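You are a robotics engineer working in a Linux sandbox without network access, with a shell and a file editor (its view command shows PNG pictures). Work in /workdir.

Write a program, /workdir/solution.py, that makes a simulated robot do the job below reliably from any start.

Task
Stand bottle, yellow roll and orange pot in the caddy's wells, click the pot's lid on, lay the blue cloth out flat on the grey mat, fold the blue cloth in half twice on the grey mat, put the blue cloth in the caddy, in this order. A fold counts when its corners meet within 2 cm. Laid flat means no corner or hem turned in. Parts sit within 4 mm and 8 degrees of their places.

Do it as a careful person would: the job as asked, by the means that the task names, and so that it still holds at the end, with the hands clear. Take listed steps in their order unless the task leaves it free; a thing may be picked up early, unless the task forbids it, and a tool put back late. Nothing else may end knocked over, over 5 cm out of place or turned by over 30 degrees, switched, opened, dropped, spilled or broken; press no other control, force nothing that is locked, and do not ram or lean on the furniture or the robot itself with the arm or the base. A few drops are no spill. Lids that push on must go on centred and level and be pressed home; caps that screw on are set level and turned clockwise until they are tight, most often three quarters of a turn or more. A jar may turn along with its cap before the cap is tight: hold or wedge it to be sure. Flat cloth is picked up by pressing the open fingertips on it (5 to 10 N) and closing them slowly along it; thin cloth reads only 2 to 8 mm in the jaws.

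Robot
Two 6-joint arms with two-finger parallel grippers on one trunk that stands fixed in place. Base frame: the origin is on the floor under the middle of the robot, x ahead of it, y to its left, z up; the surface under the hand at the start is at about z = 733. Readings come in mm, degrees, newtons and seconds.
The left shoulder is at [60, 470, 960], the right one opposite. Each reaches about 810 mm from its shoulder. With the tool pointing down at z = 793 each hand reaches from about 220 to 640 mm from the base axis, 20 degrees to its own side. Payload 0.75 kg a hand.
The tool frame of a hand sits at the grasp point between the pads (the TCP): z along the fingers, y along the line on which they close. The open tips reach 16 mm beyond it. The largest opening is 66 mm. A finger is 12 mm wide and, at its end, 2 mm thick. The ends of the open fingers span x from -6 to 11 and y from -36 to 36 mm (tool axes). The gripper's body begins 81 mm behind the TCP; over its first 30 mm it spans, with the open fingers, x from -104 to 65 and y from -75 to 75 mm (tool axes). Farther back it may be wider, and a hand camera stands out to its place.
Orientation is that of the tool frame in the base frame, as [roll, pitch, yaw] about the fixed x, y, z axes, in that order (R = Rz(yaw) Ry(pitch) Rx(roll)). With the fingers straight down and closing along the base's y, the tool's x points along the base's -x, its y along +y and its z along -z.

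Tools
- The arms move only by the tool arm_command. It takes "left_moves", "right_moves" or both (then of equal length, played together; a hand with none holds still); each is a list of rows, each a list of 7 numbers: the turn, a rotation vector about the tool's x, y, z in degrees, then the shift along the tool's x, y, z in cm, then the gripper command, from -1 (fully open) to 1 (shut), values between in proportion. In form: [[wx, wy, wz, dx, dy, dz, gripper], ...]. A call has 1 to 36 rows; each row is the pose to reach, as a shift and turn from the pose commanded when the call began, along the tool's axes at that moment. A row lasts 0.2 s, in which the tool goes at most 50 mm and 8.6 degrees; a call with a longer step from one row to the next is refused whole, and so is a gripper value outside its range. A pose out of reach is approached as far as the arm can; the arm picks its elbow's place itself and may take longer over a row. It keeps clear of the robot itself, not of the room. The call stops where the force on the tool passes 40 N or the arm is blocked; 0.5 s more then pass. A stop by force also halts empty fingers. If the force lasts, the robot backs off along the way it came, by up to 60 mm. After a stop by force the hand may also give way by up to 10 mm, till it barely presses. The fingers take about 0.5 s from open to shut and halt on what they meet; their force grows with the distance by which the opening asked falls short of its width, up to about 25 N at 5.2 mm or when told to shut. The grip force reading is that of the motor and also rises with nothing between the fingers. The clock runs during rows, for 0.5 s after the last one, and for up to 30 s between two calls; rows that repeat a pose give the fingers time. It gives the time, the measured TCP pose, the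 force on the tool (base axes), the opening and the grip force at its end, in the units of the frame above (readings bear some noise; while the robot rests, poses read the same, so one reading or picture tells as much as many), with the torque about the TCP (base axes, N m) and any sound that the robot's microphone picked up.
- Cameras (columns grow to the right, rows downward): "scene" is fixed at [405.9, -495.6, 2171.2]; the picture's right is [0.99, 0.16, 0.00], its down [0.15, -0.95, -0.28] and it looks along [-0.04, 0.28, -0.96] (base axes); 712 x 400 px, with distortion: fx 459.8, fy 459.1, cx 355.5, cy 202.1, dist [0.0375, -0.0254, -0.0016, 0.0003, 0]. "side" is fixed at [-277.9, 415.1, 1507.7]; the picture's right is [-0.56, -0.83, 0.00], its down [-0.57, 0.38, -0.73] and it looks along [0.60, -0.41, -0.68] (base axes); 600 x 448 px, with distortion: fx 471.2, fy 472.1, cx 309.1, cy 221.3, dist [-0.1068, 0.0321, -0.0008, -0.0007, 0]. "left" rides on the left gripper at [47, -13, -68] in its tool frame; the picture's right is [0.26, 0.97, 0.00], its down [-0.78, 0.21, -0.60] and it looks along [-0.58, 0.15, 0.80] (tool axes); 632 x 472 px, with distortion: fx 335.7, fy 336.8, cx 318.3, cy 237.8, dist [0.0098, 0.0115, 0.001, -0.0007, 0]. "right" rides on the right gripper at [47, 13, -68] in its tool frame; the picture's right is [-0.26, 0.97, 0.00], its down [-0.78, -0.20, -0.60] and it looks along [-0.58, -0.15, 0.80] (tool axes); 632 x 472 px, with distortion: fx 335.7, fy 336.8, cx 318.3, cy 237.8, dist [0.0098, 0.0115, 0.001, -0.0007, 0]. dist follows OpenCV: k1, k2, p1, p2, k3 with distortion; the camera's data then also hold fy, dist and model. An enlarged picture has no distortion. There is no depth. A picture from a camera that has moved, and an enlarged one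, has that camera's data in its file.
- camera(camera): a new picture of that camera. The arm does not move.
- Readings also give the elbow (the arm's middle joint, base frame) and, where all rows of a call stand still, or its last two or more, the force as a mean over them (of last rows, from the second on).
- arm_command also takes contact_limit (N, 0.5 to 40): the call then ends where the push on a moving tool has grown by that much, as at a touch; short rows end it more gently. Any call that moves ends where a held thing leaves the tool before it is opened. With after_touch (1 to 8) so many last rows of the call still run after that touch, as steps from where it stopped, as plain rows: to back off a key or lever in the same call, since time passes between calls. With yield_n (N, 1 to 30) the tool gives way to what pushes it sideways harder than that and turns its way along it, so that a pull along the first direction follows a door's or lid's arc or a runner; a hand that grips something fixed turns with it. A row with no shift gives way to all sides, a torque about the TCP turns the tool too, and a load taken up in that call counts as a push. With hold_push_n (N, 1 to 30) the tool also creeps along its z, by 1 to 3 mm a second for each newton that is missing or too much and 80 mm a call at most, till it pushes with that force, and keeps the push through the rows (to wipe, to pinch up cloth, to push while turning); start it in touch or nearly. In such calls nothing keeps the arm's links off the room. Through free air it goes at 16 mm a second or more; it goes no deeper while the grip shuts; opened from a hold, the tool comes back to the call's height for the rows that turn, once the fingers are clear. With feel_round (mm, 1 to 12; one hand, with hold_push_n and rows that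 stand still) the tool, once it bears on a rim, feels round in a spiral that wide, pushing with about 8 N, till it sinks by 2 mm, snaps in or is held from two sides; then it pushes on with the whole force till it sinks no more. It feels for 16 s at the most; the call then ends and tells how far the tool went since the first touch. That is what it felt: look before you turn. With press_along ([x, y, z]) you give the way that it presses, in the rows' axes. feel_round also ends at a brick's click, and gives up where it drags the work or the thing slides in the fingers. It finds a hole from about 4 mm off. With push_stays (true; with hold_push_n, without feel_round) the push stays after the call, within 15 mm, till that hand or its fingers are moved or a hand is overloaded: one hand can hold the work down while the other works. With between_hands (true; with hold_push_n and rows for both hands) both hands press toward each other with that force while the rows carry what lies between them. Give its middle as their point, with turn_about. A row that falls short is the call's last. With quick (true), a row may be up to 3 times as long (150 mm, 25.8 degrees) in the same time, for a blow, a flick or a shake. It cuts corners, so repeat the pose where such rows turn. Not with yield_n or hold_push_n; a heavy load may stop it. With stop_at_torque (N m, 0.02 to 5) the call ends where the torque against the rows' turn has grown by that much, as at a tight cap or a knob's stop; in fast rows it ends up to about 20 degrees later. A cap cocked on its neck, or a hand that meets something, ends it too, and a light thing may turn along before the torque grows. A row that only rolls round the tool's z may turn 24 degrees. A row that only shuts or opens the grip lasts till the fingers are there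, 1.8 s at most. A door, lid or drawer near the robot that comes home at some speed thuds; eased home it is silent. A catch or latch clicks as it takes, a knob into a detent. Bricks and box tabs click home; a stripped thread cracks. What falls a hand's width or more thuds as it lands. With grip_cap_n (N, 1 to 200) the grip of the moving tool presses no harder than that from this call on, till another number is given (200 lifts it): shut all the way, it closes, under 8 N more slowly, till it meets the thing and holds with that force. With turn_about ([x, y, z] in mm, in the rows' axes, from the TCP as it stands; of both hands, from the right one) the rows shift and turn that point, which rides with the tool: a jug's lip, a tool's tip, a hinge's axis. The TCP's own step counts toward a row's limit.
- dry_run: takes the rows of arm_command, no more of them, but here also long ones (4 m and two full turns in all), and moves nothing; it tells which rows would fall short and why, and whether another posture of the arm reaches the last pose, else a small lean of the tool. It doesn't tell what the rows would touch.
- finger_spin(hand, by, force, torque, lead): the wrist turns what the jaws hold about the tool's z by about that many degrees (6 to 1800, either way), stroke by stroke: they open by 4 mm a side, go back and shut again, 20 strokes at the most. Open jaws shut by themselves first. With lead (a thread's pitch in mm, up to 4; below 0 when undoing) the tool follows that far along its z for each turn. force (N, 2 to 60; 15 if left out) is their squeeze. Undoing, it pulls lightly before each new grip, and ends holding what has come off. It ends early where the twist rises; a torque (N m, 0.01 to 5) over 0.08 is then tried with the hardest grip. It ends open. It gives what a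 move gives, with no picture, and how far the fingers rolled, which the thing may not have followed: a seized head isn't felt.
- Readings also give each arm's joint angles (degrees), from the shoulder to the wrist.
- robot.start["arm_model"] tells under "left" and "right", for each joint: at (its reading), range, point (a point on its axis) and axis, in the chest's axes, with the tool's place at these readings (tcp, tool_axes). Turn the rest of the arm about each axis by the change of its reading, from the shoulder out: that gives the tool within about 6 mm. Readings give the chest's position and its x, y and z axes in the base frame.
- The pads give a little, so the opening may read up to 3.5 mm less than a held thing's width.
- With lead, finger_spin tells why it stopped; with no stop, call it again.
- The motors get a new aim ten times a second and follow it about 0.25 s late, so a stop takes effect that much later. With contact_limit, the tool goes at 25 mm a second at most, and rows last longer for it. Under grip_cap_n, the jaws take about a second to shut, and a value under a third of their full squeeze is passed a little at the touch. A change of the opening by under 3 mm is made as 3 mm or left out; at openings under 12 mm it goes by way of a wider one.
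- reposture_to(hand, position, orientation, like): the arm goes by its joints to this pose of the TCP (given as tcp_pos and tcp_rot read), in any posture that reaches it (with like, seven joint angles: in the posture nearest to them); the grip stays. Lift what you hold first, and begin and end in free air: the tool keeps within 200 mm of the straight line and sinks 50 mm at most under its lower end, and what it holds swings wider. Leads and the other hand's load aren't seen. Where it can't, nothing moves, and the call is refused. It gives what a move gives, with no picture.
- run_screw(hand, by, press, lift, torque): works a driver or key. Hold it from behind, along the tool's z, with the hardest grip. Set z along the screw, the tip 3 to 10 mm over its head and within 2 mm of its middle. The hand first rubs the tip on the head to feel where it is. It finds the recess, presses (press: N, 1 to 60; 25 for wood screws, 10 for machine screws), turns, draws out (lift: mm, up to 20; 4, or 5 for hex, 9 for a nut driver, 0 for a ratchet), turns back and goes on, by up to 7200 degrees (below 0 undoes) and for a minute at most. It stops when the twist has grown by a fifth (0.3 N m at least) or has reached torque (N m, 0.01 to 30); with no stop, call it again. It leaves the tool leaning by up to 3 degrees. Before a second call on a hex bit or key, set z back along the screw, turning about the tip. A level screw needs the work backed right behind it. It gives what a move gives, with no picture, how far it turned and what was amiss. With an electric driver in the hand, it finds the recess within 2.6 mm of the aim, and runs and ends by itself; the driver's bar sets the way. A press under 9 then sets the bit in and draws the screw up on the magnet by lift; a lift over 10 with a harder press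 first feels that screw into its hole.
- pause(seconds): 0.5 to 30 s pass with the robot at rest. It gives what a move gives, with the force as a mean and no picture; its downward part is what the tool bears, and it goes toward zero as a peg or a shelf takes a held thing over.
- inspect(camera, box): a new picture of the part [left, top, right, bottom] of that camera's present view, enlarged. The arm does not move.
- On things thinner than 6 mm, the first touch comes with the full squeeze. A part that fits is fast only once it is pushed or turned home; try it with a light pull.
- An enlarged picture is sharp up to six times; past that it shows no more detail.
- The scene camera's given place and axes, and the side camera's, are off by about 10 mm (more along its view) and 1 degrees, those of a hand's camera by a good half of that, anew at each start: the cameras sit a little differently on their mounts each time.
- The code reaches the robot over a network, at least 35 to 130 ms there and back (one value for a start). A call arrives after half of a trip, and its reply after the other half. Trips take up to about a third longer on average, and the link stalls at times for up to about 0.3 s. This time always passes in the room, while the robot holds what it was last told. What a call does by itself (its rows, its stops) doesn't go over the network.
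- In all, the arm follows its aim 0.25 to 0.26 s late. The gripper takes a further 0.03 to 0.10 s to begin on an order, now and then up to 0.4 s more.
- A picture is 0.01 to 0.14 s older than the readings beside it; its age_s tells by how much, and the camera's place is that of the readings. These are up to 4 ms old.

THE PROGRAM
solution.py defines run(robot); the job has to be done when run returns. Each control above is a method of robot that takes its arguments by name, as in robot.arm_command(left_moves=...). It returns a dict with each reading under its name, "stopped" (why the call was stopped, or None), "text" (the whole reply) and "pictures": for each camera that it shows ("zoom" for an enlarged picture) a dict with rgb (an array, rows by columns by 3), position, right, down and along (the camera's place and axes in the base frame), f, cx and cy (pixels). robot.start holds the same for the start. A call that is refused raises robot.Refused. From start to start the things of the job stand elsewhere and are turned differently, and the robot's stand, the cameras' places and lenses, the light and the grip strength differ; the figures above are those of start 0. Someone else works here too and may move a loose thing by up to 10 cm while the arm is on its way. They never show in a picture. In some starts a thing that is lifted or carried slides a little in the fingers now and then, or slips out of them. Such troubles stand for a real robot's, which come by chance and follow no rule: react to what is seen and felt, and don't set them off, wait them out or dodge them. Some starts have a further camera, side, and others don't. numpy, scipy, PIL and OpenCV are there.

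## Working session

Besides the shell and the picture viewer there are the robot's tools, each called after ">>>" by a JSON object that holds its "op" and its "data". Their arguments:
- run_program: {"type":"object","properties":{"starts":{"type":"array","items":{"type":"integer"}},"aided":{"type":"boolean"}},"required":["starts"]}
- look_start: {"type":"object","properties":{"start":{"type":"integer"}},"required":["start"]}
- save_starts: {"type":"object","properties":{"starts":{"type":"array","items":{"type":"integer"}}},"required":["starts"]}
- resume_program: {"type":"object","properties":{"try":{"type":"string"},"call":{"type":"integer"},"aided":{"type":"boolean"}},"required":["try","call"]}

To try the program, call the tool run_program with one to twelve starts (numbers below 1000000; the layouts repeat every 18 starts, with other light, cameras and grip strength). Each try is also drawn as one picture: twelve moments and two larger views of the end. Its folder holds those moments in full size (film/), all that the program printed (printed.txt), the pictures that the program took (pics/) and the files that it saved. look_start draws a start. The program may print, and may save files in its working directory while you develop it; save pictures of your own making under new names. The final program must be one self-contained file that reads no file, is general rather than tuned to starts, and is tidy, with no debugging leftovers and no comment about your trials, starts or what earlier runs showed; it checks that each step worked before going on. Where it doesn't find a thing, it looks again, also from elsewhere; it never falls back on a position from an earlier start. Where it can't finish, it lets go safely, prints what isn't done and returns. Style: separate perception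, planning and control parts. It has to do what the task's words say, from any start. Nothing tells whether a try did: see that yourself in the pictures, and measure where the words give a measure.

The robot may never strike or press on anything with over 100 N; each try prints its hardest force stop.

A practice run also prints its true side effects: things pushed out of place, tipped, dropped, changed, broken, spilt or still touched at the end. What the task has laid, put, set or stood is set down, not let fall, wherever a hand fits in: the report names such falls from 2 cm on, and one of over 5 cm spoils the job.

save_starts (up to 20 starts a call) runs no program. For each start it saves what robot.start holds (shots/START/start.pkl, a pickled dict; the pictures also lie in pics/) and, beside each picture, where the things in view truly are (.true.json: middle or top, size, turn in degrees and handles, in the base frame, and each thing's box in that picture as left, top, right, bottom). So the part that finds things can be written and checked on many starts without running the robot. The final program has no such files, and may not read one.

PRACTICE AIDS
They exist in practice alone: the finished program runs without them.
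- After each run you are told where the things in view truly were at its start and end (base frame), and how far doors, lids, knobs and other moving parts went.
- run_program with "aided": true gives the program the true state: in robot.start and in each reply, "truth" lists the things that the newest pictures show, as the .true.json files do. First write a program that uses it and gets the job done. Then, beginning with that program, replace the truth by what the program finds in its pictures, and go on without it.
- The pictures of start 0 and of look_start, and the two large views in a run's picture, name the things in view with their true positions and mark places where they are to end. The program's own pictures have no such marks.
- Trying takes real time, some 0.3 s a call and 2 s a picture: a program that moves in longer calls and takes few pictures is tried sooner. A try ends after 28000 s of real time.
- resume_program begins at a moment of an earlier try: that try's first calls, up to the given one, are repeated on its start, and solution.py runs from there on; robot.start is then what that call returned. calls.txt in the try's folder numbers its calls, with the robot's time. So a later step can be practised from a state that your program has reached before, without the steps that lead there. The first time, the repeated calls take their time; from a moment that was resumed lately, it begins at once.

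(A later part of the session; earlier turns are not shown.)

```bash
cd /workdir; python3 -c "
import pickle,json,numpy as np
for i in range(18):
    s=pickle.load(open(f'shots/{i}/start.pkl','rb'))
    t=json.load(open(f'shots/{i}/pics/000_scene.true.json'))
    print('---',i,list(s['pictures']), s['left_tcp_pos'],s['right_tcp_pos'], s['chest position'], s['pictures']['scene']['position'],s['pictures']['scene']['f'],s['pictures']['scene']['rgb'].shape, s['arm_model']['left']['point'][1],s['arm_model']['right']['point'][1])
    for th in t['things']:
        print('   ',{k:v for k,v in th.items() if k not in('box','corners','tilt')})
"
python3 -c "
import pickle,numpy as np,cv2
ims=[pickle.load(open(f'/workdir/shots/{i}/start.pkl','rb'))['pictures']['scene']['rgb'] for i in range(18)]
print([im.shape for im in ims])
ims=[cv2.resize(im,(712,400)) for im in ims]
for k in range(3):
    g=np.vstack([np.hstack(ims[k*6+r*2:k*6+r*2+2]) for r in range(3)])
    cv2.imwrite(f'/workdir/pics/scenes{k}.png',g[...,::-1])
"
```

```text
--- 0 ['scene', 'right', 'left', 'side'] [414.1, 318.3, 1000.7] [350.4, -25.4, 983.8] [-0.2, -0.1, 960.3] [ 405.9 -495.6 2171.2] 459.8 (400, 712, 3) [60.0, 470.0, 0.0] [60.0, -470.0, 0.0]
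    {'name': 'caddy', 'centre': [440.0, -356.0, 745.0], 'size': [196.0, 266.0, 30.0], 'yaw': -39.0, 'foot_top_z': [730.0, 760.0]}
    {'name': 'small cleaner bottle', 'centre': [367.0, 453.0, 782.0], 'size': [40.0, 40.0, 104.0], 'yaw': 39.0, 'foot_top_z': [730.0, 834.0]}
    {'name': 'bag roll', 'centre': [440.0, 281.0, 772.0], 'size': [28.0, 28.0, 85.0], 'yaw': -80.0, 'foot_top_z': [730.0, 815.0]}
    {'name': 'shard pot', 'centre': [304.0, 262.0, 760.0], 'size': [52.0, 52.0, 60.0], 'yaw': 79.0, 'foot_top_z': [730.0, 790.0]}
    {'name': 'shard pot lid', 'centre': [317.0, 370.0, 743.0], 'size': [54.0, 54.0, 27.0], 'yaw': 5.0, 'foot_top_z': [730.0, 757.0]}
    {'name': 'blue cloth', 'centre': [590.0, 281.0, 747.0], 'top_z': 788.0, 'own_corners': [[586.0, 360.0, 731.0], [590.0, 276.0, 731.0], [605.0, 131.0, 734.0], [511.0, 255.0, 731.0]], 'lies_open': 0.25}
    {'name': 'grey mat', 'top': [425.0, 29.0, 733.0], 'size': [366.0, 366.0], 'yaw': -90.0}
    {'name': 'caddy', 'top': [418.0, -383.0, 734.0], 'size': [190.0, 190.0], 'yaw': -39.0}
--- 1 ['scene', 'right', 'left', 'side'] [340.8, 305.6, 983.0] [349.2, -38.1, 1005.0] [0.0, 0.0, 960.0] [ 335.2 -194.9 1881.8] 371.1 (400, 712, 3) [60.0, 470.0, 0.0] [60.0, -470.0, 0.0]
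    {'name': 'caddy', 'centre': [464.0, -336.0, 745.0], 'size': [196.0, 266.0, 30.0], 'yaw': 50.0, 'foot_top_z': [730.0, 760.0]}
    {'name': 'small cleaner bottle', 'centre': [307.0, 428.0, 782.0], 'size': [40.0, 40.0, 104.0], 'yaw': 63.0, 'foot_top_z': [730.0, 834.0]}
    {'name': 'bag roll', 'centre': [372.0, 295.0, 772.0], 'size': [28.0, 28.0, 85.0], 'yaw': 105.0, 'foot_top_z': [730.0, 815.0]}
    {'name': 'shard pot', 'centre': [396.0, 380.0, 760.0], 'size': [52.0, 52.0, 60.0], 'yaw': -47.0, 'foot_top_z': [730.0, 790.0]}
    {'name': 'shard pot lid', 'centre': [486.0, 284.0, 743.0], 'size': [54.0, 54.0, 27.0], 'yaw': 111.0, 'foot_top_z': [730.0, 757.0]}
    {'name': 'blue cloth', 'centre': [630.0, 314.0, 751.0], 'top_z': 796.0, 'own_corners': [[656.0, 418.0, 731.0], [650.0, 329.0, 731.0], [580.0, 196.0, 734.0], [553.0, 328.0, 731.0]], 'lies_open': 0.26}
    {'name': 'grey mat', 'top': [475.0, 29.0, 733.0], 'size': [366.0, 366.0], 'yaw': -90.0}
    {'name': 'caddy', 'top': [491.0, -358.0, 734.0], 'size': [190.0, 190.0], 'yaw': 50.0}
--- 2 ['scene', 'right', 'left', 'side'] [429.7, 300.9, 973.0] [347.0, -56.7, 1010.4] [0.1, 0.1, 960.2] [ 536.5 -254.6 1785.2] 367.3 (400, 712, 3) [60.0, 470.0, 0.0] [60.0, -470.0, 0.0]
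    {'name': 'caddy', 'centre': [476.0, -285.0, 745.0], 'size': [196.0, 266.0, 30.0], 'yaw': 93.0, 'foot_top_z': [730.0, 760.0]}
    {'name': 'small cleaner bottle', 'centre': [351.0, 305.0, 782.0], 'size': [40.0, 40.0, 104.0], 'yaw': 11.0, 'foot_top_z': [730.0, 834.0]}
    {'name': 'bag roll', 'centre': [495.0, 275.0, 772.0], 'size': [28.0, 28.0, 85.0], 'yaw': 150.0, 'foot_top_z': [730.0, 815.0]}
    {'name': 'shard pot', 'centre': [299.0, 460.0, 760.0], 'size': [52.0, 52.0, 60.0], 'yaw': 9.0, 'foot_top_z': [730.0, 790.0]}
    {'name': 'shard pot lid', 'centre': [477.0, 379.0, 743.0], 'size': [54.0, 54.0, 27.0], 'yaw': 96.0, 'foot_top_z': [730.0, 757.0]}
    {'name': 'blue cloth', 'centre': [643.0, 373.0, 747.0], 'top_z': 786.0, 'own_corners': [[682.0, 446.0, 731.0], [636.0, 381.0, 731.0], [554.0, 298.0, 731.0], [687.0, 349.0, 731.0]], 'lies_open': 0.2}
    {'name': 'grey mat', 'top': [475.0, 29.0, 733.0], 'size': [366.0, 366.0], 'yaw': -90.0}
    {'name': 'caddy', 'top': [511.0, -283.0, 734.0], 'size': [190.0, 190.0], 'yaw': 93.0}
--- 3 ['scene', 'right', 'left', 'side'] [471.3, 292.9, 964.3] [349.1, -44.3, 1029.0] [0.1, -0.0, 960.0] [ 231.5 -223.8 1877.6] 410.9 (400, 712, 3) [60.0, 470.0, 0.0] [60.0, -470.0, 0.0]
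    {'name': 'caddy', 'centre': [462.0, -341.0, 745.0], 'size': [196.0, 266.0, 30.0], 'yaw': -133.0, 'foot_top_z': [730.0, 760.0]}
    {'name': 'small cleaner bottle', 'centre': [471.0, 261.0, 782.0], 'size': [40.0, 40.0, 104.0], 'yaw': -78.0, 'foot_top_z': [730.0, 834.0]}
    {'name': 'bag roll', 'centre': [298.0, 237.0, 772.0], 'size': [28.0, 28.0, 85.0], 'yaw': 122.0, 'foot_top_z': [730.0, 815.0]}
    {'name': 'shard pot', 'centre': [369.0, 391.0, 760.0], 'size': [52.0, 52.0, 60.0], 'yaw': -113.0, 'foot_top_z': [730.0, 790.0]}
    {'name': 'shard pot lid', 'centre': [316.0, 305.0, 743.0], 'size': [54.0, 54.0, 27.0], 'yaw': 77.0, 'foot_top_z': [730.0, 757.0]}
    {'name': 'blue cloth', 'centre': [629.0, 347.0, 747.0], 'top_z': 790.0, 'own_corners': [[653.0, 430.0, 731.0], [608.0, 376.0, 731.0], [589.0, 213.0, 734.0], [548.0, 328.0, 731.0]], 'lies_open': 0.23}
    {'name': 'grey mat', 'top': [475.0, 29.0, 733.0], 'size': [366.0, 366.0], 'yaw': -90.0}
    {'name': 'caddy', 'top': [437.0, -317.0, 734.0], 'size': [190.0, 190.0], 'yaw': -133.0}
--- 4 ['scene', 'right', 'left', 'side'] [369.5, 194.6, 978.2] [322.1, -145.0, 1017.9] [0.1, -0.1, 959.8] [ 483.4  101.6 1874.5] 376.7 (400, 712, 3) [60.0, 470.0, 0.0] [60.0, -470.0, 0.0]
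    {'name': 'caddy', 'centre': [445.0, -422.0, 745.0], 'size': [196.0, 266.0, 30.0], 'yaw': 124.0, 'foot_top_z': [730.0, 760.0]}
    {'name': 'small cleaner bottle', 'centre': [378.0, 152.0, 782.0], 'size': [40.0, 40.0, 104.0], 'yaw': -74.0, 'foot_top_z': [730.0, 834.0]}
    {'name': 'bag roll', 'centre': [413.0, 332.0, 772.0], 'size': [28.0, 28.0, 85.0], 'yaw': -99.0, 'foot_top_z': [730.0, 815.0]}
    {'name': 'shard pot', 'centre': [305.0, 357.0, 760.0], 'size': [52.0, 52.0, 60.0], 'yaw': 19.0, 'foot_top_z': [730.0, 790.0]}
    {'name': 'shard pot lid', 'centre': [272.0, 180.0, 743.0], 'size': [54.0, 54.0, 27.0], 'yaw': -93.0, 'foot_top_z': [730.0, 757.0]}
    {'name': 'blue cloth', 'centre': [563.0, 232.0, 749.0], 'top_z': 794.0, 'own_corners': [[578.0, 329.0, 731.0], [577.0, 237.0, 731.0], [502.0, 91.0, 734.0], [646.0, 225.0, 732.0]], 'lies_open': 0.27}
    {'name': 'grey mat', 'top': [425.0, -71.0, 733.0], 'size': [366.0, 366.0], 'yaw': -90.0}
    {'name': 'caddy', 'top': [474.0, -402.0, 734.0], 'size': [190.0, 190.0], 'yaw': 124.0}
--- 5 ['scene', 'right', 'left', 'side'] [356.2, 218.8, 1033.0] [283.7, -45.1, 1018.2] [-0.1, 0.1, 960.1] [ 567.3  354.5 2189.9] 466.8 (400, 712, 3) [60.0, 470.0, 0.0] [60.0, -470.0, 0.0]
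    {'name': 'caddy', 'centre': [443.0, -340.0, 745.0], 'size': [196.0, 266.0, 30.0], 'yaw': -152.0, 'foot_top_z': [730.0, 760.0]}
    {'name': 'small cleaner bottle', 'centre': [368.0, 323.0, 782.0], 'size': [40.0, 40.0, 104.0], 'yaw': 13.0, 'foot_top_z': [730.0, 834.0]}
    {'name': 'bag roll', 'centre': [274.0, 260.0, 772.0], 'size': [28.0, 28.0, 85.0], 'yaw': -113.0, 'foot_top_z': [730.0, 815.0]}
    {'name': 'shard pot', 'centre': [482.0, 295.0, 760.0], 'size': [52.0, 52.0, 60.0], 'yaw': 32.0, 'foot_top_z': [730.0, 790.0]}
    {'name': 'shard pot lid', 'centre': [417.0, 432.0, 743.0], 'size': [54.0, 54.0, 27.0], 'yaw': 141.0, 'foot_top_z': [730.0, 757.0]}
    {'name': 'blue cloth', 'centre': [603.0, 363.0, 748.0], 'top_z': 790.0, 'own_corners': [[628.0, 449.0, 731.0], [596.0, 362.0, 731.0], [563.0, 220.0, 731.0], [533.0, 391.0, 733.0]], 'lies_open': 0.24}
    {'name': 'grey mat', 'top': [475.0, 29.0, 733.0], 'size': [366.0, 366.0], 'yaw': -90.0}
    {'name': 'caddy', 'top': [426.0, -309.0, 734.0], 'size': [190.0, 190.0], 'yaw': -152.0}
--- 6 ['scene', 'right', 'left', 'side'] [440.6, 398.2, 1014.3] [346.4, -62.1, 960.0] [-0.2, 0.1, 960.0] [ 332.1 -112.5 1841.8] 381.0 (400, 712, 3) [60.0, 470.0, 0.0] [60.0, -470.0, 0.0]
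    {'name': 'caddy', 'centre': [488.0, -302.0, 745.0], 'size': [196.0, 266.0, 30.0], 'yaw': 7.0, 'foot_top_z': [730.0, 760.0]}
    {'name': 'small cleaner bottle', 'centre': [296.0, 445.0, 782.0], 'size': [40.0, 40.0, 104.0], 'yaw': 167.0, 'foot_top_z': [730.0, 834.0]}
    {'name': 'bag roll', 'centre': [469.0, 248.0, 772.0], 'size': [28.0, 28.0, 85.0], 'yaw': -91.0, 'foot_top_z': [730.0, 815.0]}
    {'name': 'shard pot', 'centre': [319.0, 368.0, 760.0], 'size': [52.0, 52.0, 60.0], 'yaw': -128.0, 'foot_top_z': [730.0, 790.0]}
    {'name': 'shard pot lid', 'centre': [351.0, 276.0, 743.0], 'size': [54.0, 54.0, 27.0], 'yaw': 54.0, 'foot_top_z': [730.0, 757.0]}
    {'name': 'blue cloth', 'centre': [628.0, 352.0, 748.0], 'top_z': 793.0, 'own_corners': [[654.0, 428.0, 731.0], [614.0, 365.0, 731.0], [560.0, 223.0, 731.0], [575.0, 404.0, 733.0]], 'lies_open': 0.27}
    {'name': 'grey mat', 'top': [475.0, 29.0, 733.0], 'size': [366.0, 366.0], 'yaw': -90.0}
    {'name': 'caddy', 'top': [492.0, -337.0, 734.0], 'size': [190.0, 190.0], 'yaw': 7.0}
--- 7 ['scene', 'right', 'left', 'side'] [451.0, 331.8, 1006.0] [344.3, -72.9, 962.1] [-0.1, 0.1, 960.3] [ 504.2 -332.9 1820.2] 344.6 (400, 712, 3) [60.0, 470.0, 0.0] [60.0, -470.0, 0.0]
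    {'name': 'caddy', 'centre': [450.0, -379.0, 745.0], 'size': [196.0, 266.0, 30.0], 'yaw': 107.0, 'foot_top_z': [730.0, 760.0]}
    {'name': 'small cleaner bottle', 'centre': [422.0, 279.0, 782.0], 'size': [40.0, 40.0, 104.0], 'yaw': -87.0, 'foot_top_z': [730.0, 834.0]}
    {'name': 'bag roll', 'centre': [489.0, 310.0, 772.0], 'size': [28.0, 28.0, 85.0], 'yaw': -141.0, 'foot_top_z': [730.0, 815.0]}
    {'name': 'shard pot', 'centre': [323.0, 382.0, 760.0], 'size': [52.0, 52.0, 60.0], 'yaw': -32.0, 'foot_top_z': [730.0, 790.0]}
    {'name': 'shard pot lid', 'centre': [498.0, 399.0, 743.0], 'size': [54.0, 54.0, 27.0], 'yaw': -86.0, 'foot_top_z': [730.0, 757.0]}
    {'name': 'blue cloth', 'centre': [613.0, 394.0, 746.0], 'top_z': 790.0, 'own_corners': [[612.0, 476.0, 731.0], [639.0, 412.0, 731.0], [619.0, 249.0, 731.0], [534.0, 389.0, 731.0]], 'lies_open': 0.25}
    {'name': 'grey mat', 'top': [475.0, 29.0, 733.0], 'size': [366.0, 366.0], 'yaw': -90.0}
    {'name': 'caddy', 'top': [483.0, -369.0, 734.0], 'size': [190.0, 190.0], 'yaw': 107.0}
--- 8 ['scene', 'right', 'left', 'side'] [353.3, 290.0, 1070.6] [349.4, -38.6, 1003.0] [-0.1, 0.0, 959.9] [ 393.9 -191.4 1915.5] 343.7 (400, 712, 3) [60.0, 470.0, 0.0] [60.0, -470.0, 0.0]
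    {'name': 'caddy', 'centre': [515.0, -335.0, 745.0], 'size': [196.0, 266.0, 30.0], 'yaw': 37.0, 'foot_top_z': [730.0, 760.0]}
    {'name': 'small cleaner bottle', 'centre': [411.0, 319.0, 782.0], 'size': [40.0, 40.0, 104.0], 'yaw': 70.0, 'foot_top_z': [730.0, 834.0]}
    {'name': 'bag roll', 'centre': [332.0, 289.0, 772.0], 'size': [28.0, 28.0, 85.0], 'yaw': -10.0, 'foot_top_z': [730.0, 815.0]}
    {'name': 'shard pot', 'centre': [301.0, 433.0, 760.0], 'size': [52.0, 52.0, 60.0], 'yaw': -74.0, 'foot_top_z': [730.0, 790.0]}
    {'name': 'shard pot lid', 'centre': [457.0, 411.0, 743.0], 'size': [54.0, 54.0, 27.0], 'yaw': -1.0, 'foot_top_z': [730.0, 757.0]}
    {'name': 'blue cloth', 'centre': [657.0, 312.0, 744.0], 'top_z': 784.0, 'own_corners': [[666.0, 401.0, 731.0], [626.0, 334.0, 731.0], [616.0, 170.0, 734.0], [688.0, 308.0, 752.0]], 'lies_open': 0.21}
    {'name': 'grey mat', 'top': [475.0, 29.0, 733.0], 'size': [366.0, 366.0], 'yaw': -90.0}
    {'name': 'caddy', 'top': [537.0, -363.0, 734.0], 'size': [190.0, 190.0], 'yaw': 37.0}
--- 9 ['scene', 'right', 'left', 'side'] [352.1, 310.1, 1070.6] [287.3, -5.6, 1042.4] [-0.1, -0.2, 960.0] [ 232.   -66.2 1833.6] 441.5 (400, 712, 3) [60.0, 470.0, 0.0] [60.0, -470.0, 0.0]
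    {'name': 'caddy', 'centre': [385.0, -305.0, 745.0], 'size': [196.0, 266.0, 30.0], 'yaw': -6.0, 'foot_top_z': [730.0, 760.0]}
    {'name': 'small cleaner bottle', 'centre': [314.0, 317.0, 782.0], 'size': [40.0, 40.0, 104.0], 'yaw': -67.0, 'foot_top_z': [730.0, 834.0]}
    {'name': 'bag roll', 'centre': [297.0, 413.0, 772.0], 'size': [28.0, 28.0, 85.0], 'yaw': 147.0, 'foot_top_z': [730.0, 815.0]}
    {'name': 'shard pot', 'centre': [380.0, 427.0, 760.0], 'size': [52.0, 52.0, 60.0], 'yaw': 14.0, 'foot_top_z': [730.0, 790.0]}
    {'name': 'shard pot lid', 'centre': [409.0, 301.0, 743.0], 'size': [54.0, 54.0, 27.0], 'yaw': 12.0, 'foot_top_z': [730.0, 757.0]}
    {'name': 'blue cloth', 'centre': [613.0, 333.0, 749.0], 'top_z': 793.0, 'own_corners': [[615.0, 435.0, 731.0], [637.0, 342.0, 731.0], [573.0, 189.0, 734.0], [699.0, 318.0, 760.0]], 'lies_open': 0.29}
    {'name': 'grey mat', 'top': [475.0, 29.0, 733.0], 'size': [366.0, 366.0], 'yaw': -90.0}
    {'name': 'caddy', 'top': [382.0, -340.0, 734.0], 'size': [190.0, 190.0], 'yaw': -6.0}
--- 10 ['scene', 'right', 'left', 'side'] [396.4, 229.3, 1034.1] [281.9, -61.2, 1045.2] [0.1, 0.1, 960.0] [ 519.4 -367.2 1787.2] 372.4 (400, 712, 3) [60.0, 470.0, 0.0] [60.0, -470.0, 0.0]
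    {'name': 'caddy', 'centre': [449.0, -357.0, 745.0], 'size': [196.0, 266.0, 30.0], 'yaw': 177.0, 'foot_top_z': [730.0, 760.0]}
    {'name': 'small cleaner bottle', 'centre': [409.0, 275.0, 782.0], 'size': [40.0, 40.0, 104.0], 'yaw': -179.0, 'foot_top_z': [730.0, 834.0]}
    {'name': 'bag roll', 'centre': [437.0, 219.0, 772.0], 'size': [28.0, 28.0, 85.0], 'yaw': 149.0, 'foot_top_z': [730.0, 815.0]}
    {'name': 'shard pot', 'centre': [292.0, 337.0, 760.0], 'size': [52.0, 52.0, 60.0], 'yaw': 146.0, 'foot_top_z': [730.0, 790.0]}
    {'name': 'shard pot lid', 'centre': [422.0, 394.0, 743.0], 'size': [54.0, 54.0, 27.0], 'yaw': 111.0, 'foot_top_z': [730.0, 757.0]}
    {'name': 'blue cloth', 'centre': [578.0, 315.0, 750.0], 'top_z': 793.0, 'own_corners': [[568.0, 399.0, 731.0], [606.0, 342.0, 731.0], [582.0, 167.0, 731.0], [588.0, 350.0, 773.0]], 'lies_open': 0.21}
    {'name': 'grey mat', 'top': [425.0, -21.0, 733.0], 'size': [366.0, 366.0], 'yaw': -90.0}
    {'name': 'caddy', 'top': [451.0, -322.0, 734.0], 'size': [190.0, 190.0], 'yaw': 177.0}
--- 11 ['scene', 'right', 'left', 'side'] [399.6, 294.6, 1004.2] [280.4, -63.6, 959.4] [-0.0, 0.0, 960.1] [ 300.9 -359.8 1785. ] 389.8 (400, 712, 3) [60.0, 470.0, 0.0] [60.0, -470.0, 0.0]
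    {'name': 'caddy', 'centre': [456.0, -300.0, 745.0], 'size': [196.0, 266.0, 30.0], 'yaw': -69.0, 'foot_top_z': [730.0, 760.0]}
    {'name': 'small cleaner bottle', 'centre': [308.0, 293.0, 782.0], 'size': [40.0, 40.0, 104.0], 'yaw': 23.0, 'foot_top_z': [730.0, 834.0]}
    {'name': 'bag roll', 'centre': [374.0, 262.0, 772.0], 'size': [28.0, 28.0, 85.0], 'yaw': -48.0, 'foot_top_z': [730.0, 815.0]}
    {'name': 'shard pot', 'centre': [438.0, 352.0, 760.0], 'size': [52.0, 52.0, 60.0], 'yaw': -113.0, 'foot_top_z': [730.0, 790.0]}
    {'name': 'shard pot lid', 'centre': [332.0, 414.0, 743.0], 'size': [54.0, 54.0, 27.0], 'yaw': 70.0, 'foot_top_z': [730.0, 757.0]}
    {'name': 'blue cloth', 'centre': [600.0, 350.0, 747.0], 'top_z': 791.0, 'own_corners': [[641.0, 427.0, 731.0], [631.0, 338.0, 731.0], [510.0, 241.0, 731.0], [695.0, 286.0, 731.0]], 'lies_open': 0.26}
    {'name': 'grey mat', 'top': [475.0, 29.0, 733.0], 'size': [366.0, 366.0], 'yaw': -90.0}
    {'name': 'caddy', 'top': [423.0, -313.0, 734.0], 'size': [190.0, 190.0], 'yaw': -69.0}
--- 12 ['scene', 'right', 'left', 'side'] [423.6, 294.7, 974.5] [340.4, -90.9, 979.8] [-0.1, -0.0, 960.0] [ 194.3 -386.4 1818.6] 338.5 (400, 712, 3) [60.0, 470.0, 0.0] [60.0, -470.0, 0.0]
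    {'name': 'caddy', 'centre': [421.0, -360.0, 745.0], 'size': [196.0, 266.0, 30.0], 'yaw': -75.0, 'foot_top_z': [730.0, 760.0]}
    {'name': 'small cleaner bottle', 'centre': [366.0, 288.0, 782.0], 'size': [40.0, 40.0, 104.0], 'yaw': 15.0, 'foot_top_z': [730.0, 834.0]}
    {'name': 'bag roll', 'centre': [270.0, 418.0, 772.0], 'size': [28.0, 28.0, 85.0], 'yaw': -174.0, 'foot_top_z': [730.0, 815.0]}
    {'name': 'shard pot', 'centre': [427.0, 373.0, 760.0], 'size': [52.0, 52.0, 60.0], 'yaw': -156.0, 'foot_top_z': [730.0, 790.0]}
    {'name': 'shard pot lid', 'centre': [283.0, 350.0, 743.0], 'size': [54.0, 54.0, 27.0], 'yaw': 128.0, 'foot_top_z': [730.0, 757.0]}
    {'name': 'blue cloth', 'centre': [524.0, 239.0, 746.0], 'top_z': 782.0, 'own_corners': [[559.0, 332.0, 731.0], [518.0, 248.0, 731.0], [443.0, 137.0, 734.0], [461.0, 286.0, 750.0]], 'lies_open': 0.28}
    {'name': 'grey mat', 'top': [425.0, -21.0, 733.0], 'size': [366.0, 366.0], 'yaw': -90.0}
    {'name': 'caddy', 'top': [387.0, -369.0, 734.0], 'size': [190.0, 190.0], 'yaw': -75.0}
--- 13 ['scene', 'right', 'left', 'side'] [380.7, 246.6, 1044.9] [278.6, -75.0, 1062.6] [0.1, -0.1, 960.0] [ 365.2 -337.4 1776.4] 375.3 (400, 712, 3) [60.0, 470.0, 0.0] [60.0, -470.0, 0.0]
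    {'name': 'caddy', 'centre': [367.0, -350.0, 745.0], 'size': [196.0, 266.0, 30.0], 'yaw': -179.0, 'foot_top_z': [730.0, 760.0]}
    {'name': 'small cleaner bottle', 'centre': [335.0, 206.0, 782.0], 'size': [40.0, 40.0, 104.0], 'yaw': 89.0, 'foot_top_z': [730.0, 834.0]}
    {'name': 'bag roll', 'centre': [407.0, 223.0, 772.0], 'size': [28.0, 28.0, 85.0], 'yaw': -158.0, 'foot_top_z': [730.0, 815.0]}
    {'name': 'shard pot', 'centre': [366.0, 388.0, 760.0], 'size': [52.0, 52.0, 60.0], 'yaw': 128.0, 'foot_top_z': [730.0, 790.0]}
    {'name': 'shard pot lid', 'centre': [480.0, 304.0, 743.0], 'size': [54.0, 54.0, 27.0], 'yaw': 0.0, 'foot_top_z': [730.0, 757.0]}
    {'name': 'blue cloth', 'centre': [635.0, 285.0, 748.0], 'top_z': 795.0, 'own_corners': [[626.0, 377.0, 731.0], [619.0, 287.0, 731.0], [605.0, 153.0, 736.0], [661.0, 191.0, 746.0]], 'lies_open': 0.19}
    {'name': 'grey mat', 'top': [475.0, -21.0, 733.0], 'size': [366.0, 366.0], 'yaw': -90.0}
    {'name': 'caddy', 'top': [367.0, -315.0, 734.0], 'size': [190.0, 190.0], 'yaw': -179.0}
--- 14 ['scene', 'right', 'left', 'side'] [390.6, 271.1, 987.1] [349.9, -32.1, 994.1] [0.1, -0.1, 959.9] [ 179.9 -461.7 2148.6] 476.5 (400, 712, 3) [60.0, 470.0, 0.0] [60.0, -470.0, 0.0]
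    {'name': 'caddy', 'centre': [502.0, -390.0, 745.0], 'size': [196.0, 266.0, 30.0], 'yaw': 112.0, 'foot_top_z': [730.0, 760.0]}
    {'name': 'small cleaner bottle', 'centre': [355.0, 399.0, 782.0], 'size': [40.0, 40.0, 104.0], 'yaw': -153.0, 'foot_top_z': [730.0, 834.0]}
    {'name': 'bag roll', 'centre': [497.0, 408.0, 772.0], 'size': [28.0, 28.0, 85.0], 'yaw': 64.0, 'foot_top_z': [730.0, 815.0]}
    {'name': 'shard pot', 'centre': [370.0, 284.0, 760.0], 'size': [52.0, 52.0, 60.0], 'yaw': -77.0, 'foot_top_z': [730.0, 790.0]}
    {'name': 'shard pot lid', 'centre': [461.0, 327.0, 743.0], 'size': [54.0, 54.0, 27.0], 'yaw': 178.0, 'foot_top_z': [730.0, 757.0]}
    {'name': 'blue cloth', 'centre': [643.0, 356.0, 749.0], 'top_z': 799.0, 'own_corners': [[686.0, 414.0, 731.0], [633.0, 357.0, 731.0], [536.0, 268.0, 731.0], [578.0, 379.0, 731.0]], 'lies_open': 0.21}
    {'name': 'grey mat', 'top': [475.0, 29.0, 733.0], 'size': [366.0, 366.0], 'yaw': -90.0}
    {'name': 'caddy', 'top': [535.0, -377.0, 734.0], 'size': [190.0, 190.0], 'yaw': 112.0}
--- 15 ['scene', 'right', 'left', 'side'] [477.0, 337.4, 961.6] [350.6, -22.0, 981.7] [-0.0, 0.1, 960.0] [ 431.7 -234.7 1796. ] 334.1 (400, 712, 3) [60.0, 470.0, 0.0] [60.0, -470.0, 0.0]
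    {'name': 'caddy', 'centre': [454.0, -316.0, 745.0], 'size': [196.0, 266.0, 30.0], 'yaw': 87.0, 'foot_top_z': [730.0, 760.0]}
    {'name': 'small cleaner bottle', 'centre': [465.0, 293.0, 782.0], 'size': [40.0, 40.0, 104.0], 'yaw': -159.0, 'foot_top_z': [730.0, 834.0]}
    {'name': 'bag roll', 'centre': [428.0, 400.0, 772.0], 'size': [28.0, 28.0, 85.0], 'yaw': 109.0, 'foot_top_z': [730.0, 815.0]}
    {'name': 'shard pot', 'centre': [322.0, 249.0, 760.0], 'size': [52.0, 52.0, 60.0], 'yaw': 179.0, 'foot_top_z': [730.0, 790.0]}
    {'name': 'shard pot lid', 'centre': [305.0, 368.0, 743.0], 'size': [54.0, 54.0, 27.0], 'yaw': -161.0, 'foot_top_z': [730.0, 757.0]}
    {'name': 'blue cloth', 'centre': [629.0, 306.0, 749.0], 'top_z': 790.0, 'own_corners': [[659.0, 394.0, 731.0], [663.0, 305.0, 731.0], [549.0, 184.0, 734.0], [699.0, 301.0, 727.0]], 'lies_open': 0.27}
    {'name': 'grey mat', 'top': [475.0, 29.0, 733.0], 'size': [366.0, 366.0], 'yaw': -90.0}
    {'name': 'caddy', 'top': [489.0, -318.0, 734.0], 'size': [190.0, 190.0], 'yaw': 87.0}
--- 16 ['scene', 'right', 'left', 'side'] [384.8, 268.2, 986.0] [332.8, -116.7, 993.4] [-0.1, 0.1, 960.1] [ 626.9 -220.9 1887.9] 342.0 (400, 712, 3) [60.0, 470.0, 0.0] [60.0, -470.0, 0.0]
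    {'name': 'caddy', 'centre': [539.0, -390.0, 745.0], 'size': [196.0, 266.0, 30.0], 'yaw': -38.0, 'foot_top_z': [730.0, 760.0]}
    {'name': 'small cleaner bottle', 'centre': [439.0, 229.0, 782.0], 'size': [40.0, 40.0, 104.0], 'yaw': -101.0, 'foot_top_z': [730.0, 834.0]}
    {'name': 'bag roll', 'centre': [396.0, 352.0, 772.0], 'size': [28.0, 28.0, 85.0], 'yaw': 169.0, 'foot_top_z': [730.0, 815.0]}
    {'name': 'shard pot', 'centre': [520.0, 227.0, 760.0], 'size': [52.0, 52.0, 60.0], 'yaw': 165.0, 'foot_top_z': [730.0, 790.0]}
    {'name': 'shard pot lid', 'centre': [538.0, 377.0, 743.0], 'size': [54.0, 54.0, 27.0], 'yaw': -108.0, 'foot_top_z': [730.0, 757.0]}
    {'name': 'blue cloth', 'centre': [658.0, 261.0, 746.0], 'top_z': 785.0, 'own_corners': [[670.0, 343.0, 731.0], [669.0, 266.0, 731.0], [624.0, 120.0, 734.0], [626.0, 245.0, 745.0]], 'lies_open': 0.21}
    {'name': 'grey mat', 'top': [525.0, -21.0, 733.0], 'size': [366.0, 366.0], 'yaw': -90.0}
    {'name': 'caddy', 'top': [518.0, -417.0, 734.0], 'size': [190.0, 190.0], 'yaw': -38.0}
--- 17 ['scene', 'right', 'left', 'side'] [409.2, 339.5, 1027.1] [348.9, -45.8, 1033.3] [0.1, -0.0, 959.8] [ 500.2   75.9 1850.5] 381.7 (400, 712, 3) [60.0, 470.0, 0.0] [60.0, -470.0, 0.0]
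    {'name': 'caddy', 'centre': [466.0, -299.0, 745.0], 'size': [196.0, 266.0, 30.0], 'yaw': -92.0, 'foot_top_z': [730.0, 760.0]}
    {'name': 'small cleaner bottle', 'centre': [450.0, 348.0, 782.0], 'size': [40.0, 40.0, 104.0], 'yaw': 142.0, 'foot_top_z': [730.0, 834.0]}
    {'name': 'bag roll', 'centre': [280.0, 289.0, 772.0], 'size': [28.0, 28.0, 85.0], 'yaw': -129.0, 'foot_top_z': [730.0, 815.0]}
    {'name': 'shard pot', 'centre': [349.0, 327.0, 760.0], 'size': [52.0, 52.0, 60.0], 'yaw': -105.0, 'foot_top_z': [730.0, 790.0]}
    {'name': 'shard pot lid', 'centre': [317.0, 415.0, 743.0], 'size': [54.0, 54.0, 27.0], 'yaw': 44.0, 'foot_top_z': [730.0, 757.0]}
    {'name': 'blue cloth', 'centre': [646.0, 386.0, 749.0], 'top_z': 790.0, 'own_corners': [[656.0, 463.0, 731.0], [650.0, 381.0, 731.0], [634.0, 233.0, 731.0], [694.0, 383.0, 768.0]], 'lies_open': 0.21}
    {'name': 'grey mat', 'top': [475.0, 29.0, 733.0], 'size': [366.0, 366.0], 'yaw': -90.0}
    {'name': 'caddy', 'top': [431.0, -298.0, 734.0], 'size': [190.0, 190.0], 'yaw': -92.0}
[(400, 712, 3), (400, 712, 3), (400, 712, 3), (400, 712, 3), (400, 712, 3), (400, 712, 3), (400, 712, 3), (400, 712, 3), (400, 712, 3), (400, 712, 3), (400, 712, 3), (400, 712, 3), (400, 712, 3), (400, 712, 3), (400, 712, 3), (400, 712, 3), (400, 712, 3), (400, 712, 3)]
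```

View /workdir/pics/scenes0.png

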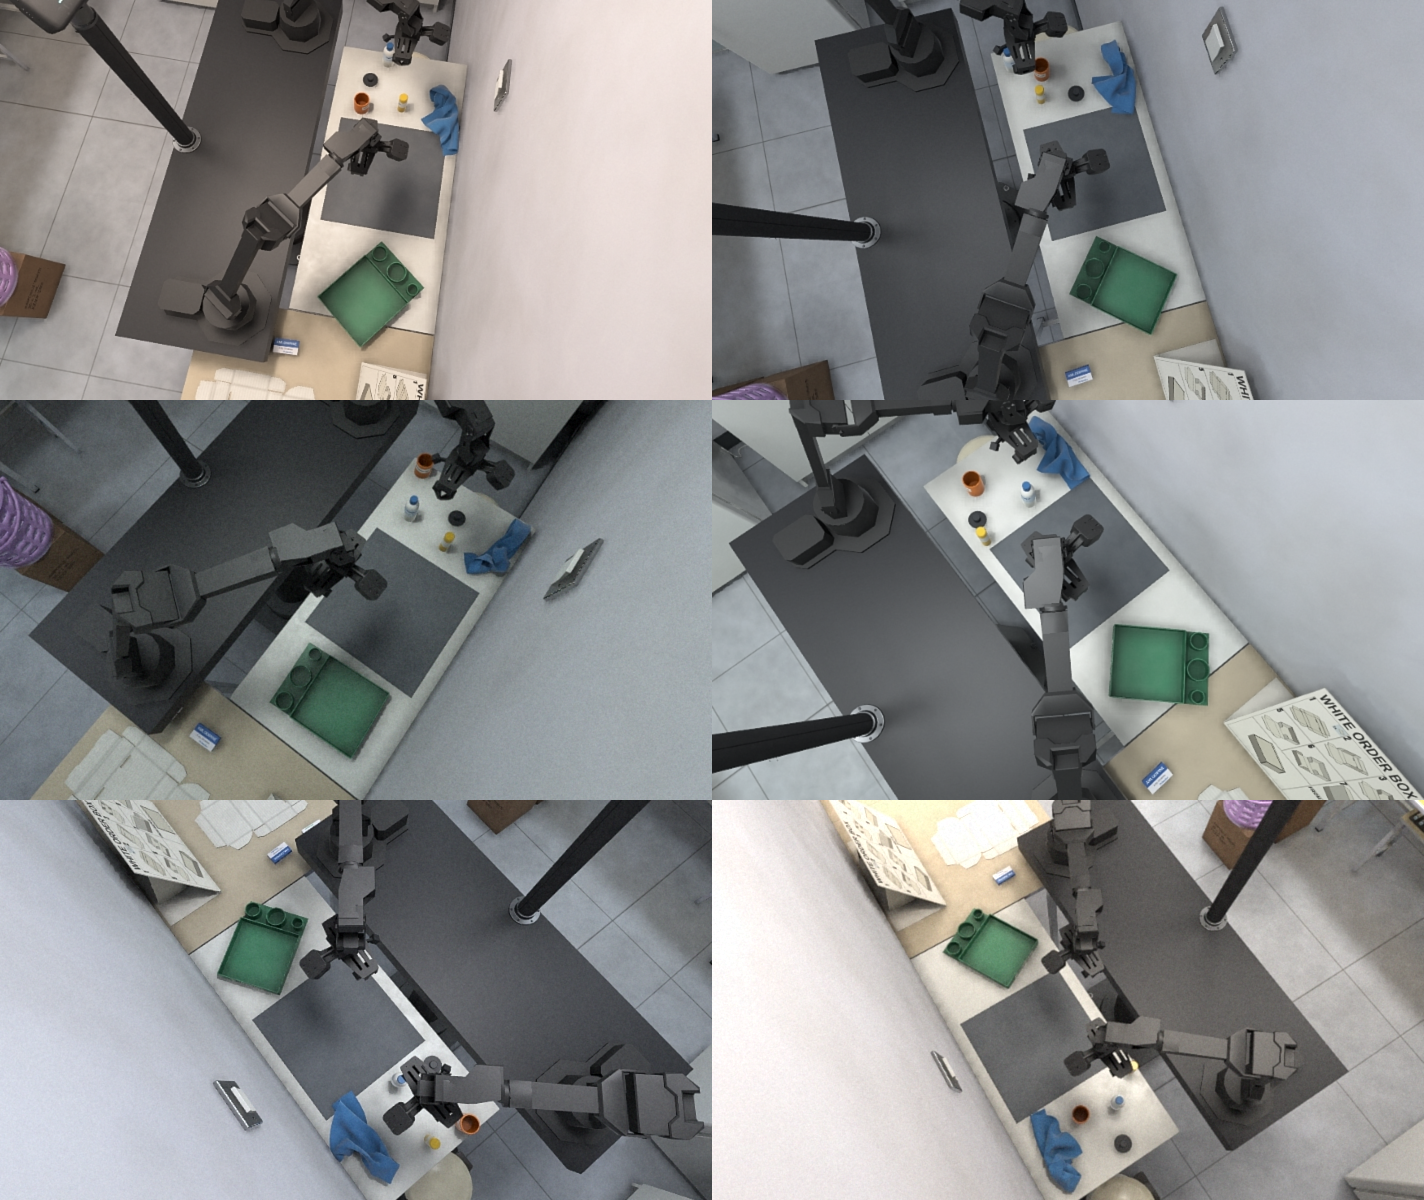

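View /workdir/pics/scenes1.png

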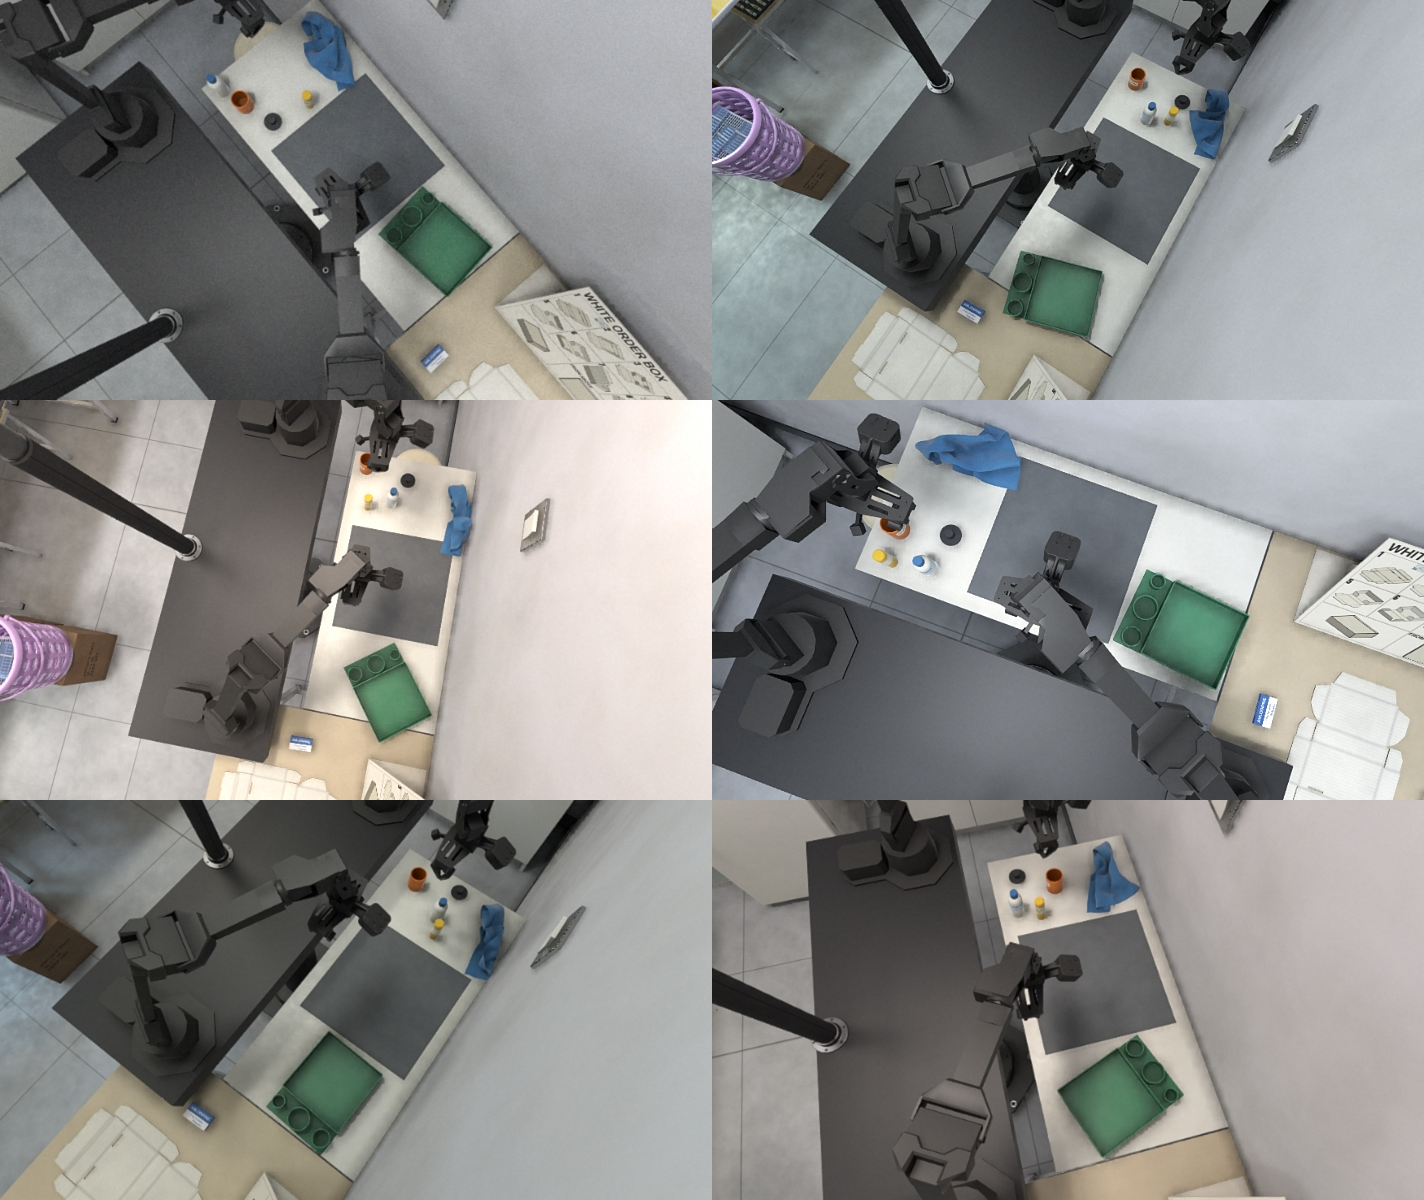

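View /workdir/pics/scenes2.png

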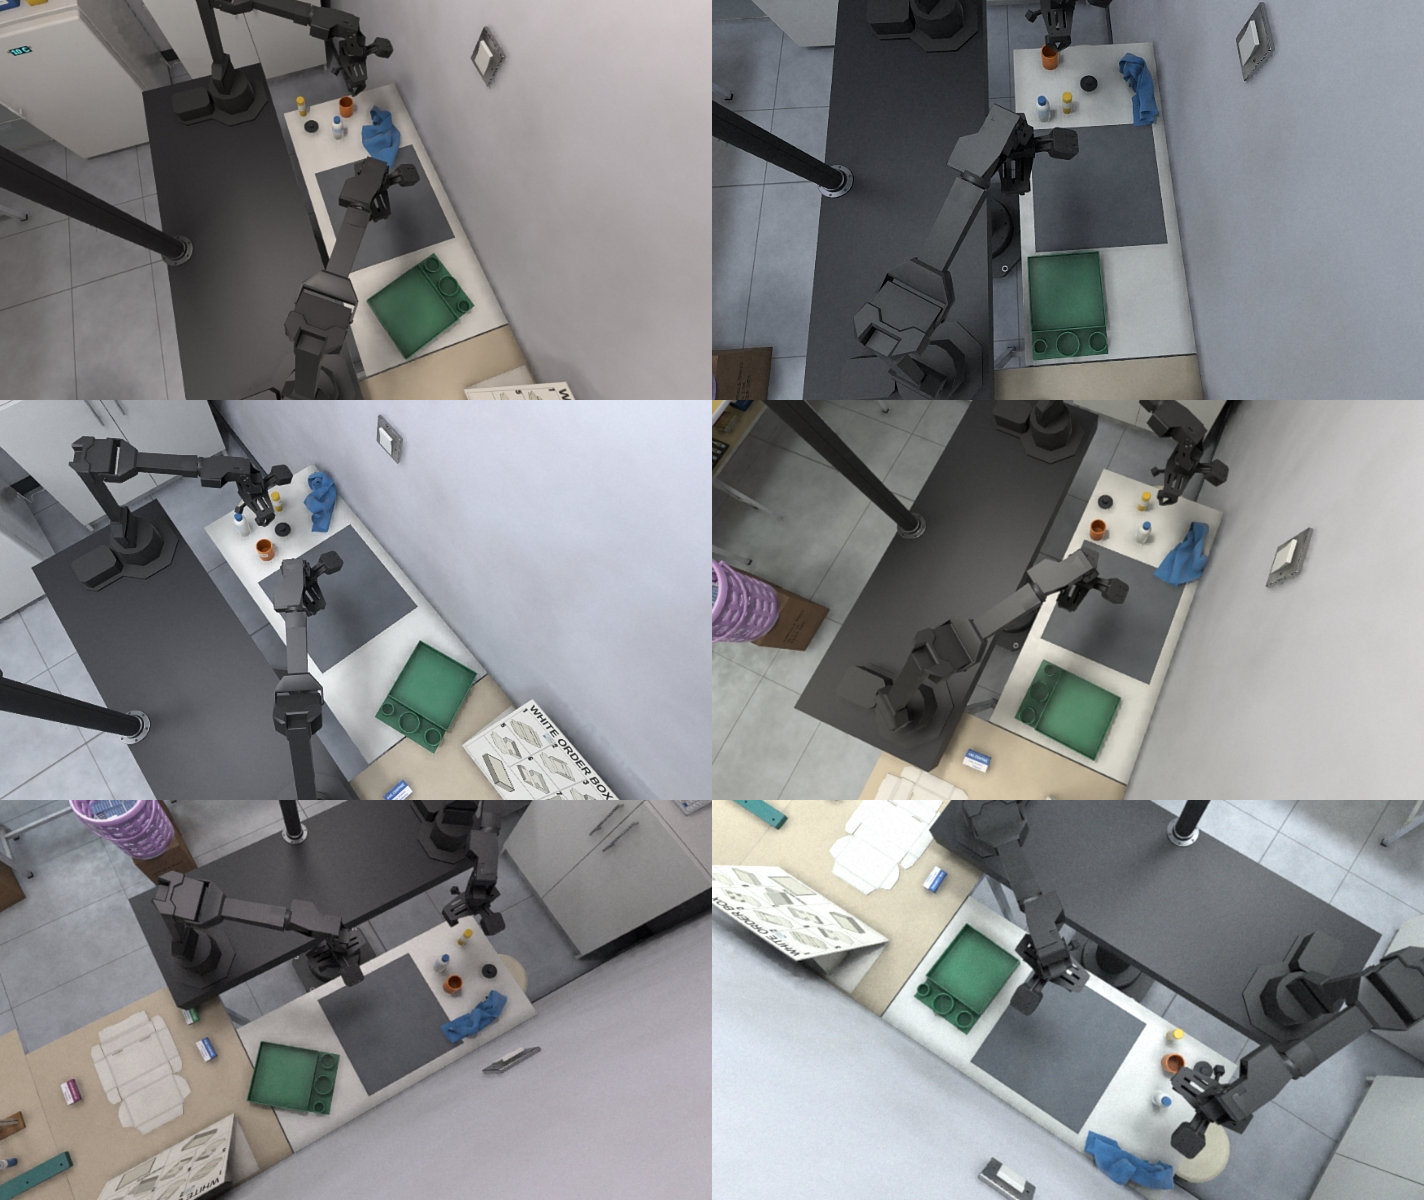

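```bash
cd /workdir; cat > solution.py <<'EOF'
import numpy as np, time, pickle, os
def run(robot):
    print(os.getcwd(), [m for m in dir(robot) if not m.startswith('_')])
    print(robot.start.get('truth'))
    t=time.time()
    r=robot.arm_command(right_moves=[[0,0,0,0,-4*i,0,-1] for i in range(1,8)])
    print(time.time()-t, r['text'], list(r), list(r['pictures']))
    print(r.get('truth'))
    for cam,box in [('scene',[305,235,435,355]),('scene',[410,80,470,160]),('scene',[345,35,415,120]),('side',[345,135,405,195]),('side',[140,270,230,340]),('side',[80,230,190,340]),('side',[105,180,215,260])]:
        t=time.time()
        r=robot.inspect(camera=cam,box=box)
        p=r['pictures']['zoom']
        print(time.time()-t, r['text'][:300], {a:(b if a!='rgb' else b.shape) for a,b in p.items()})
    t=time.time()
    r=robot.camera(camera='right')
    print(time.time()-t, r['text'])
    r=robot.dry_run(right_moves=[[0,0,0,-40,0,10,-1]])
    print(r)
    r=robot.pause(seconds=1)
    print(r)
EOF
```

```text
(no output)
```

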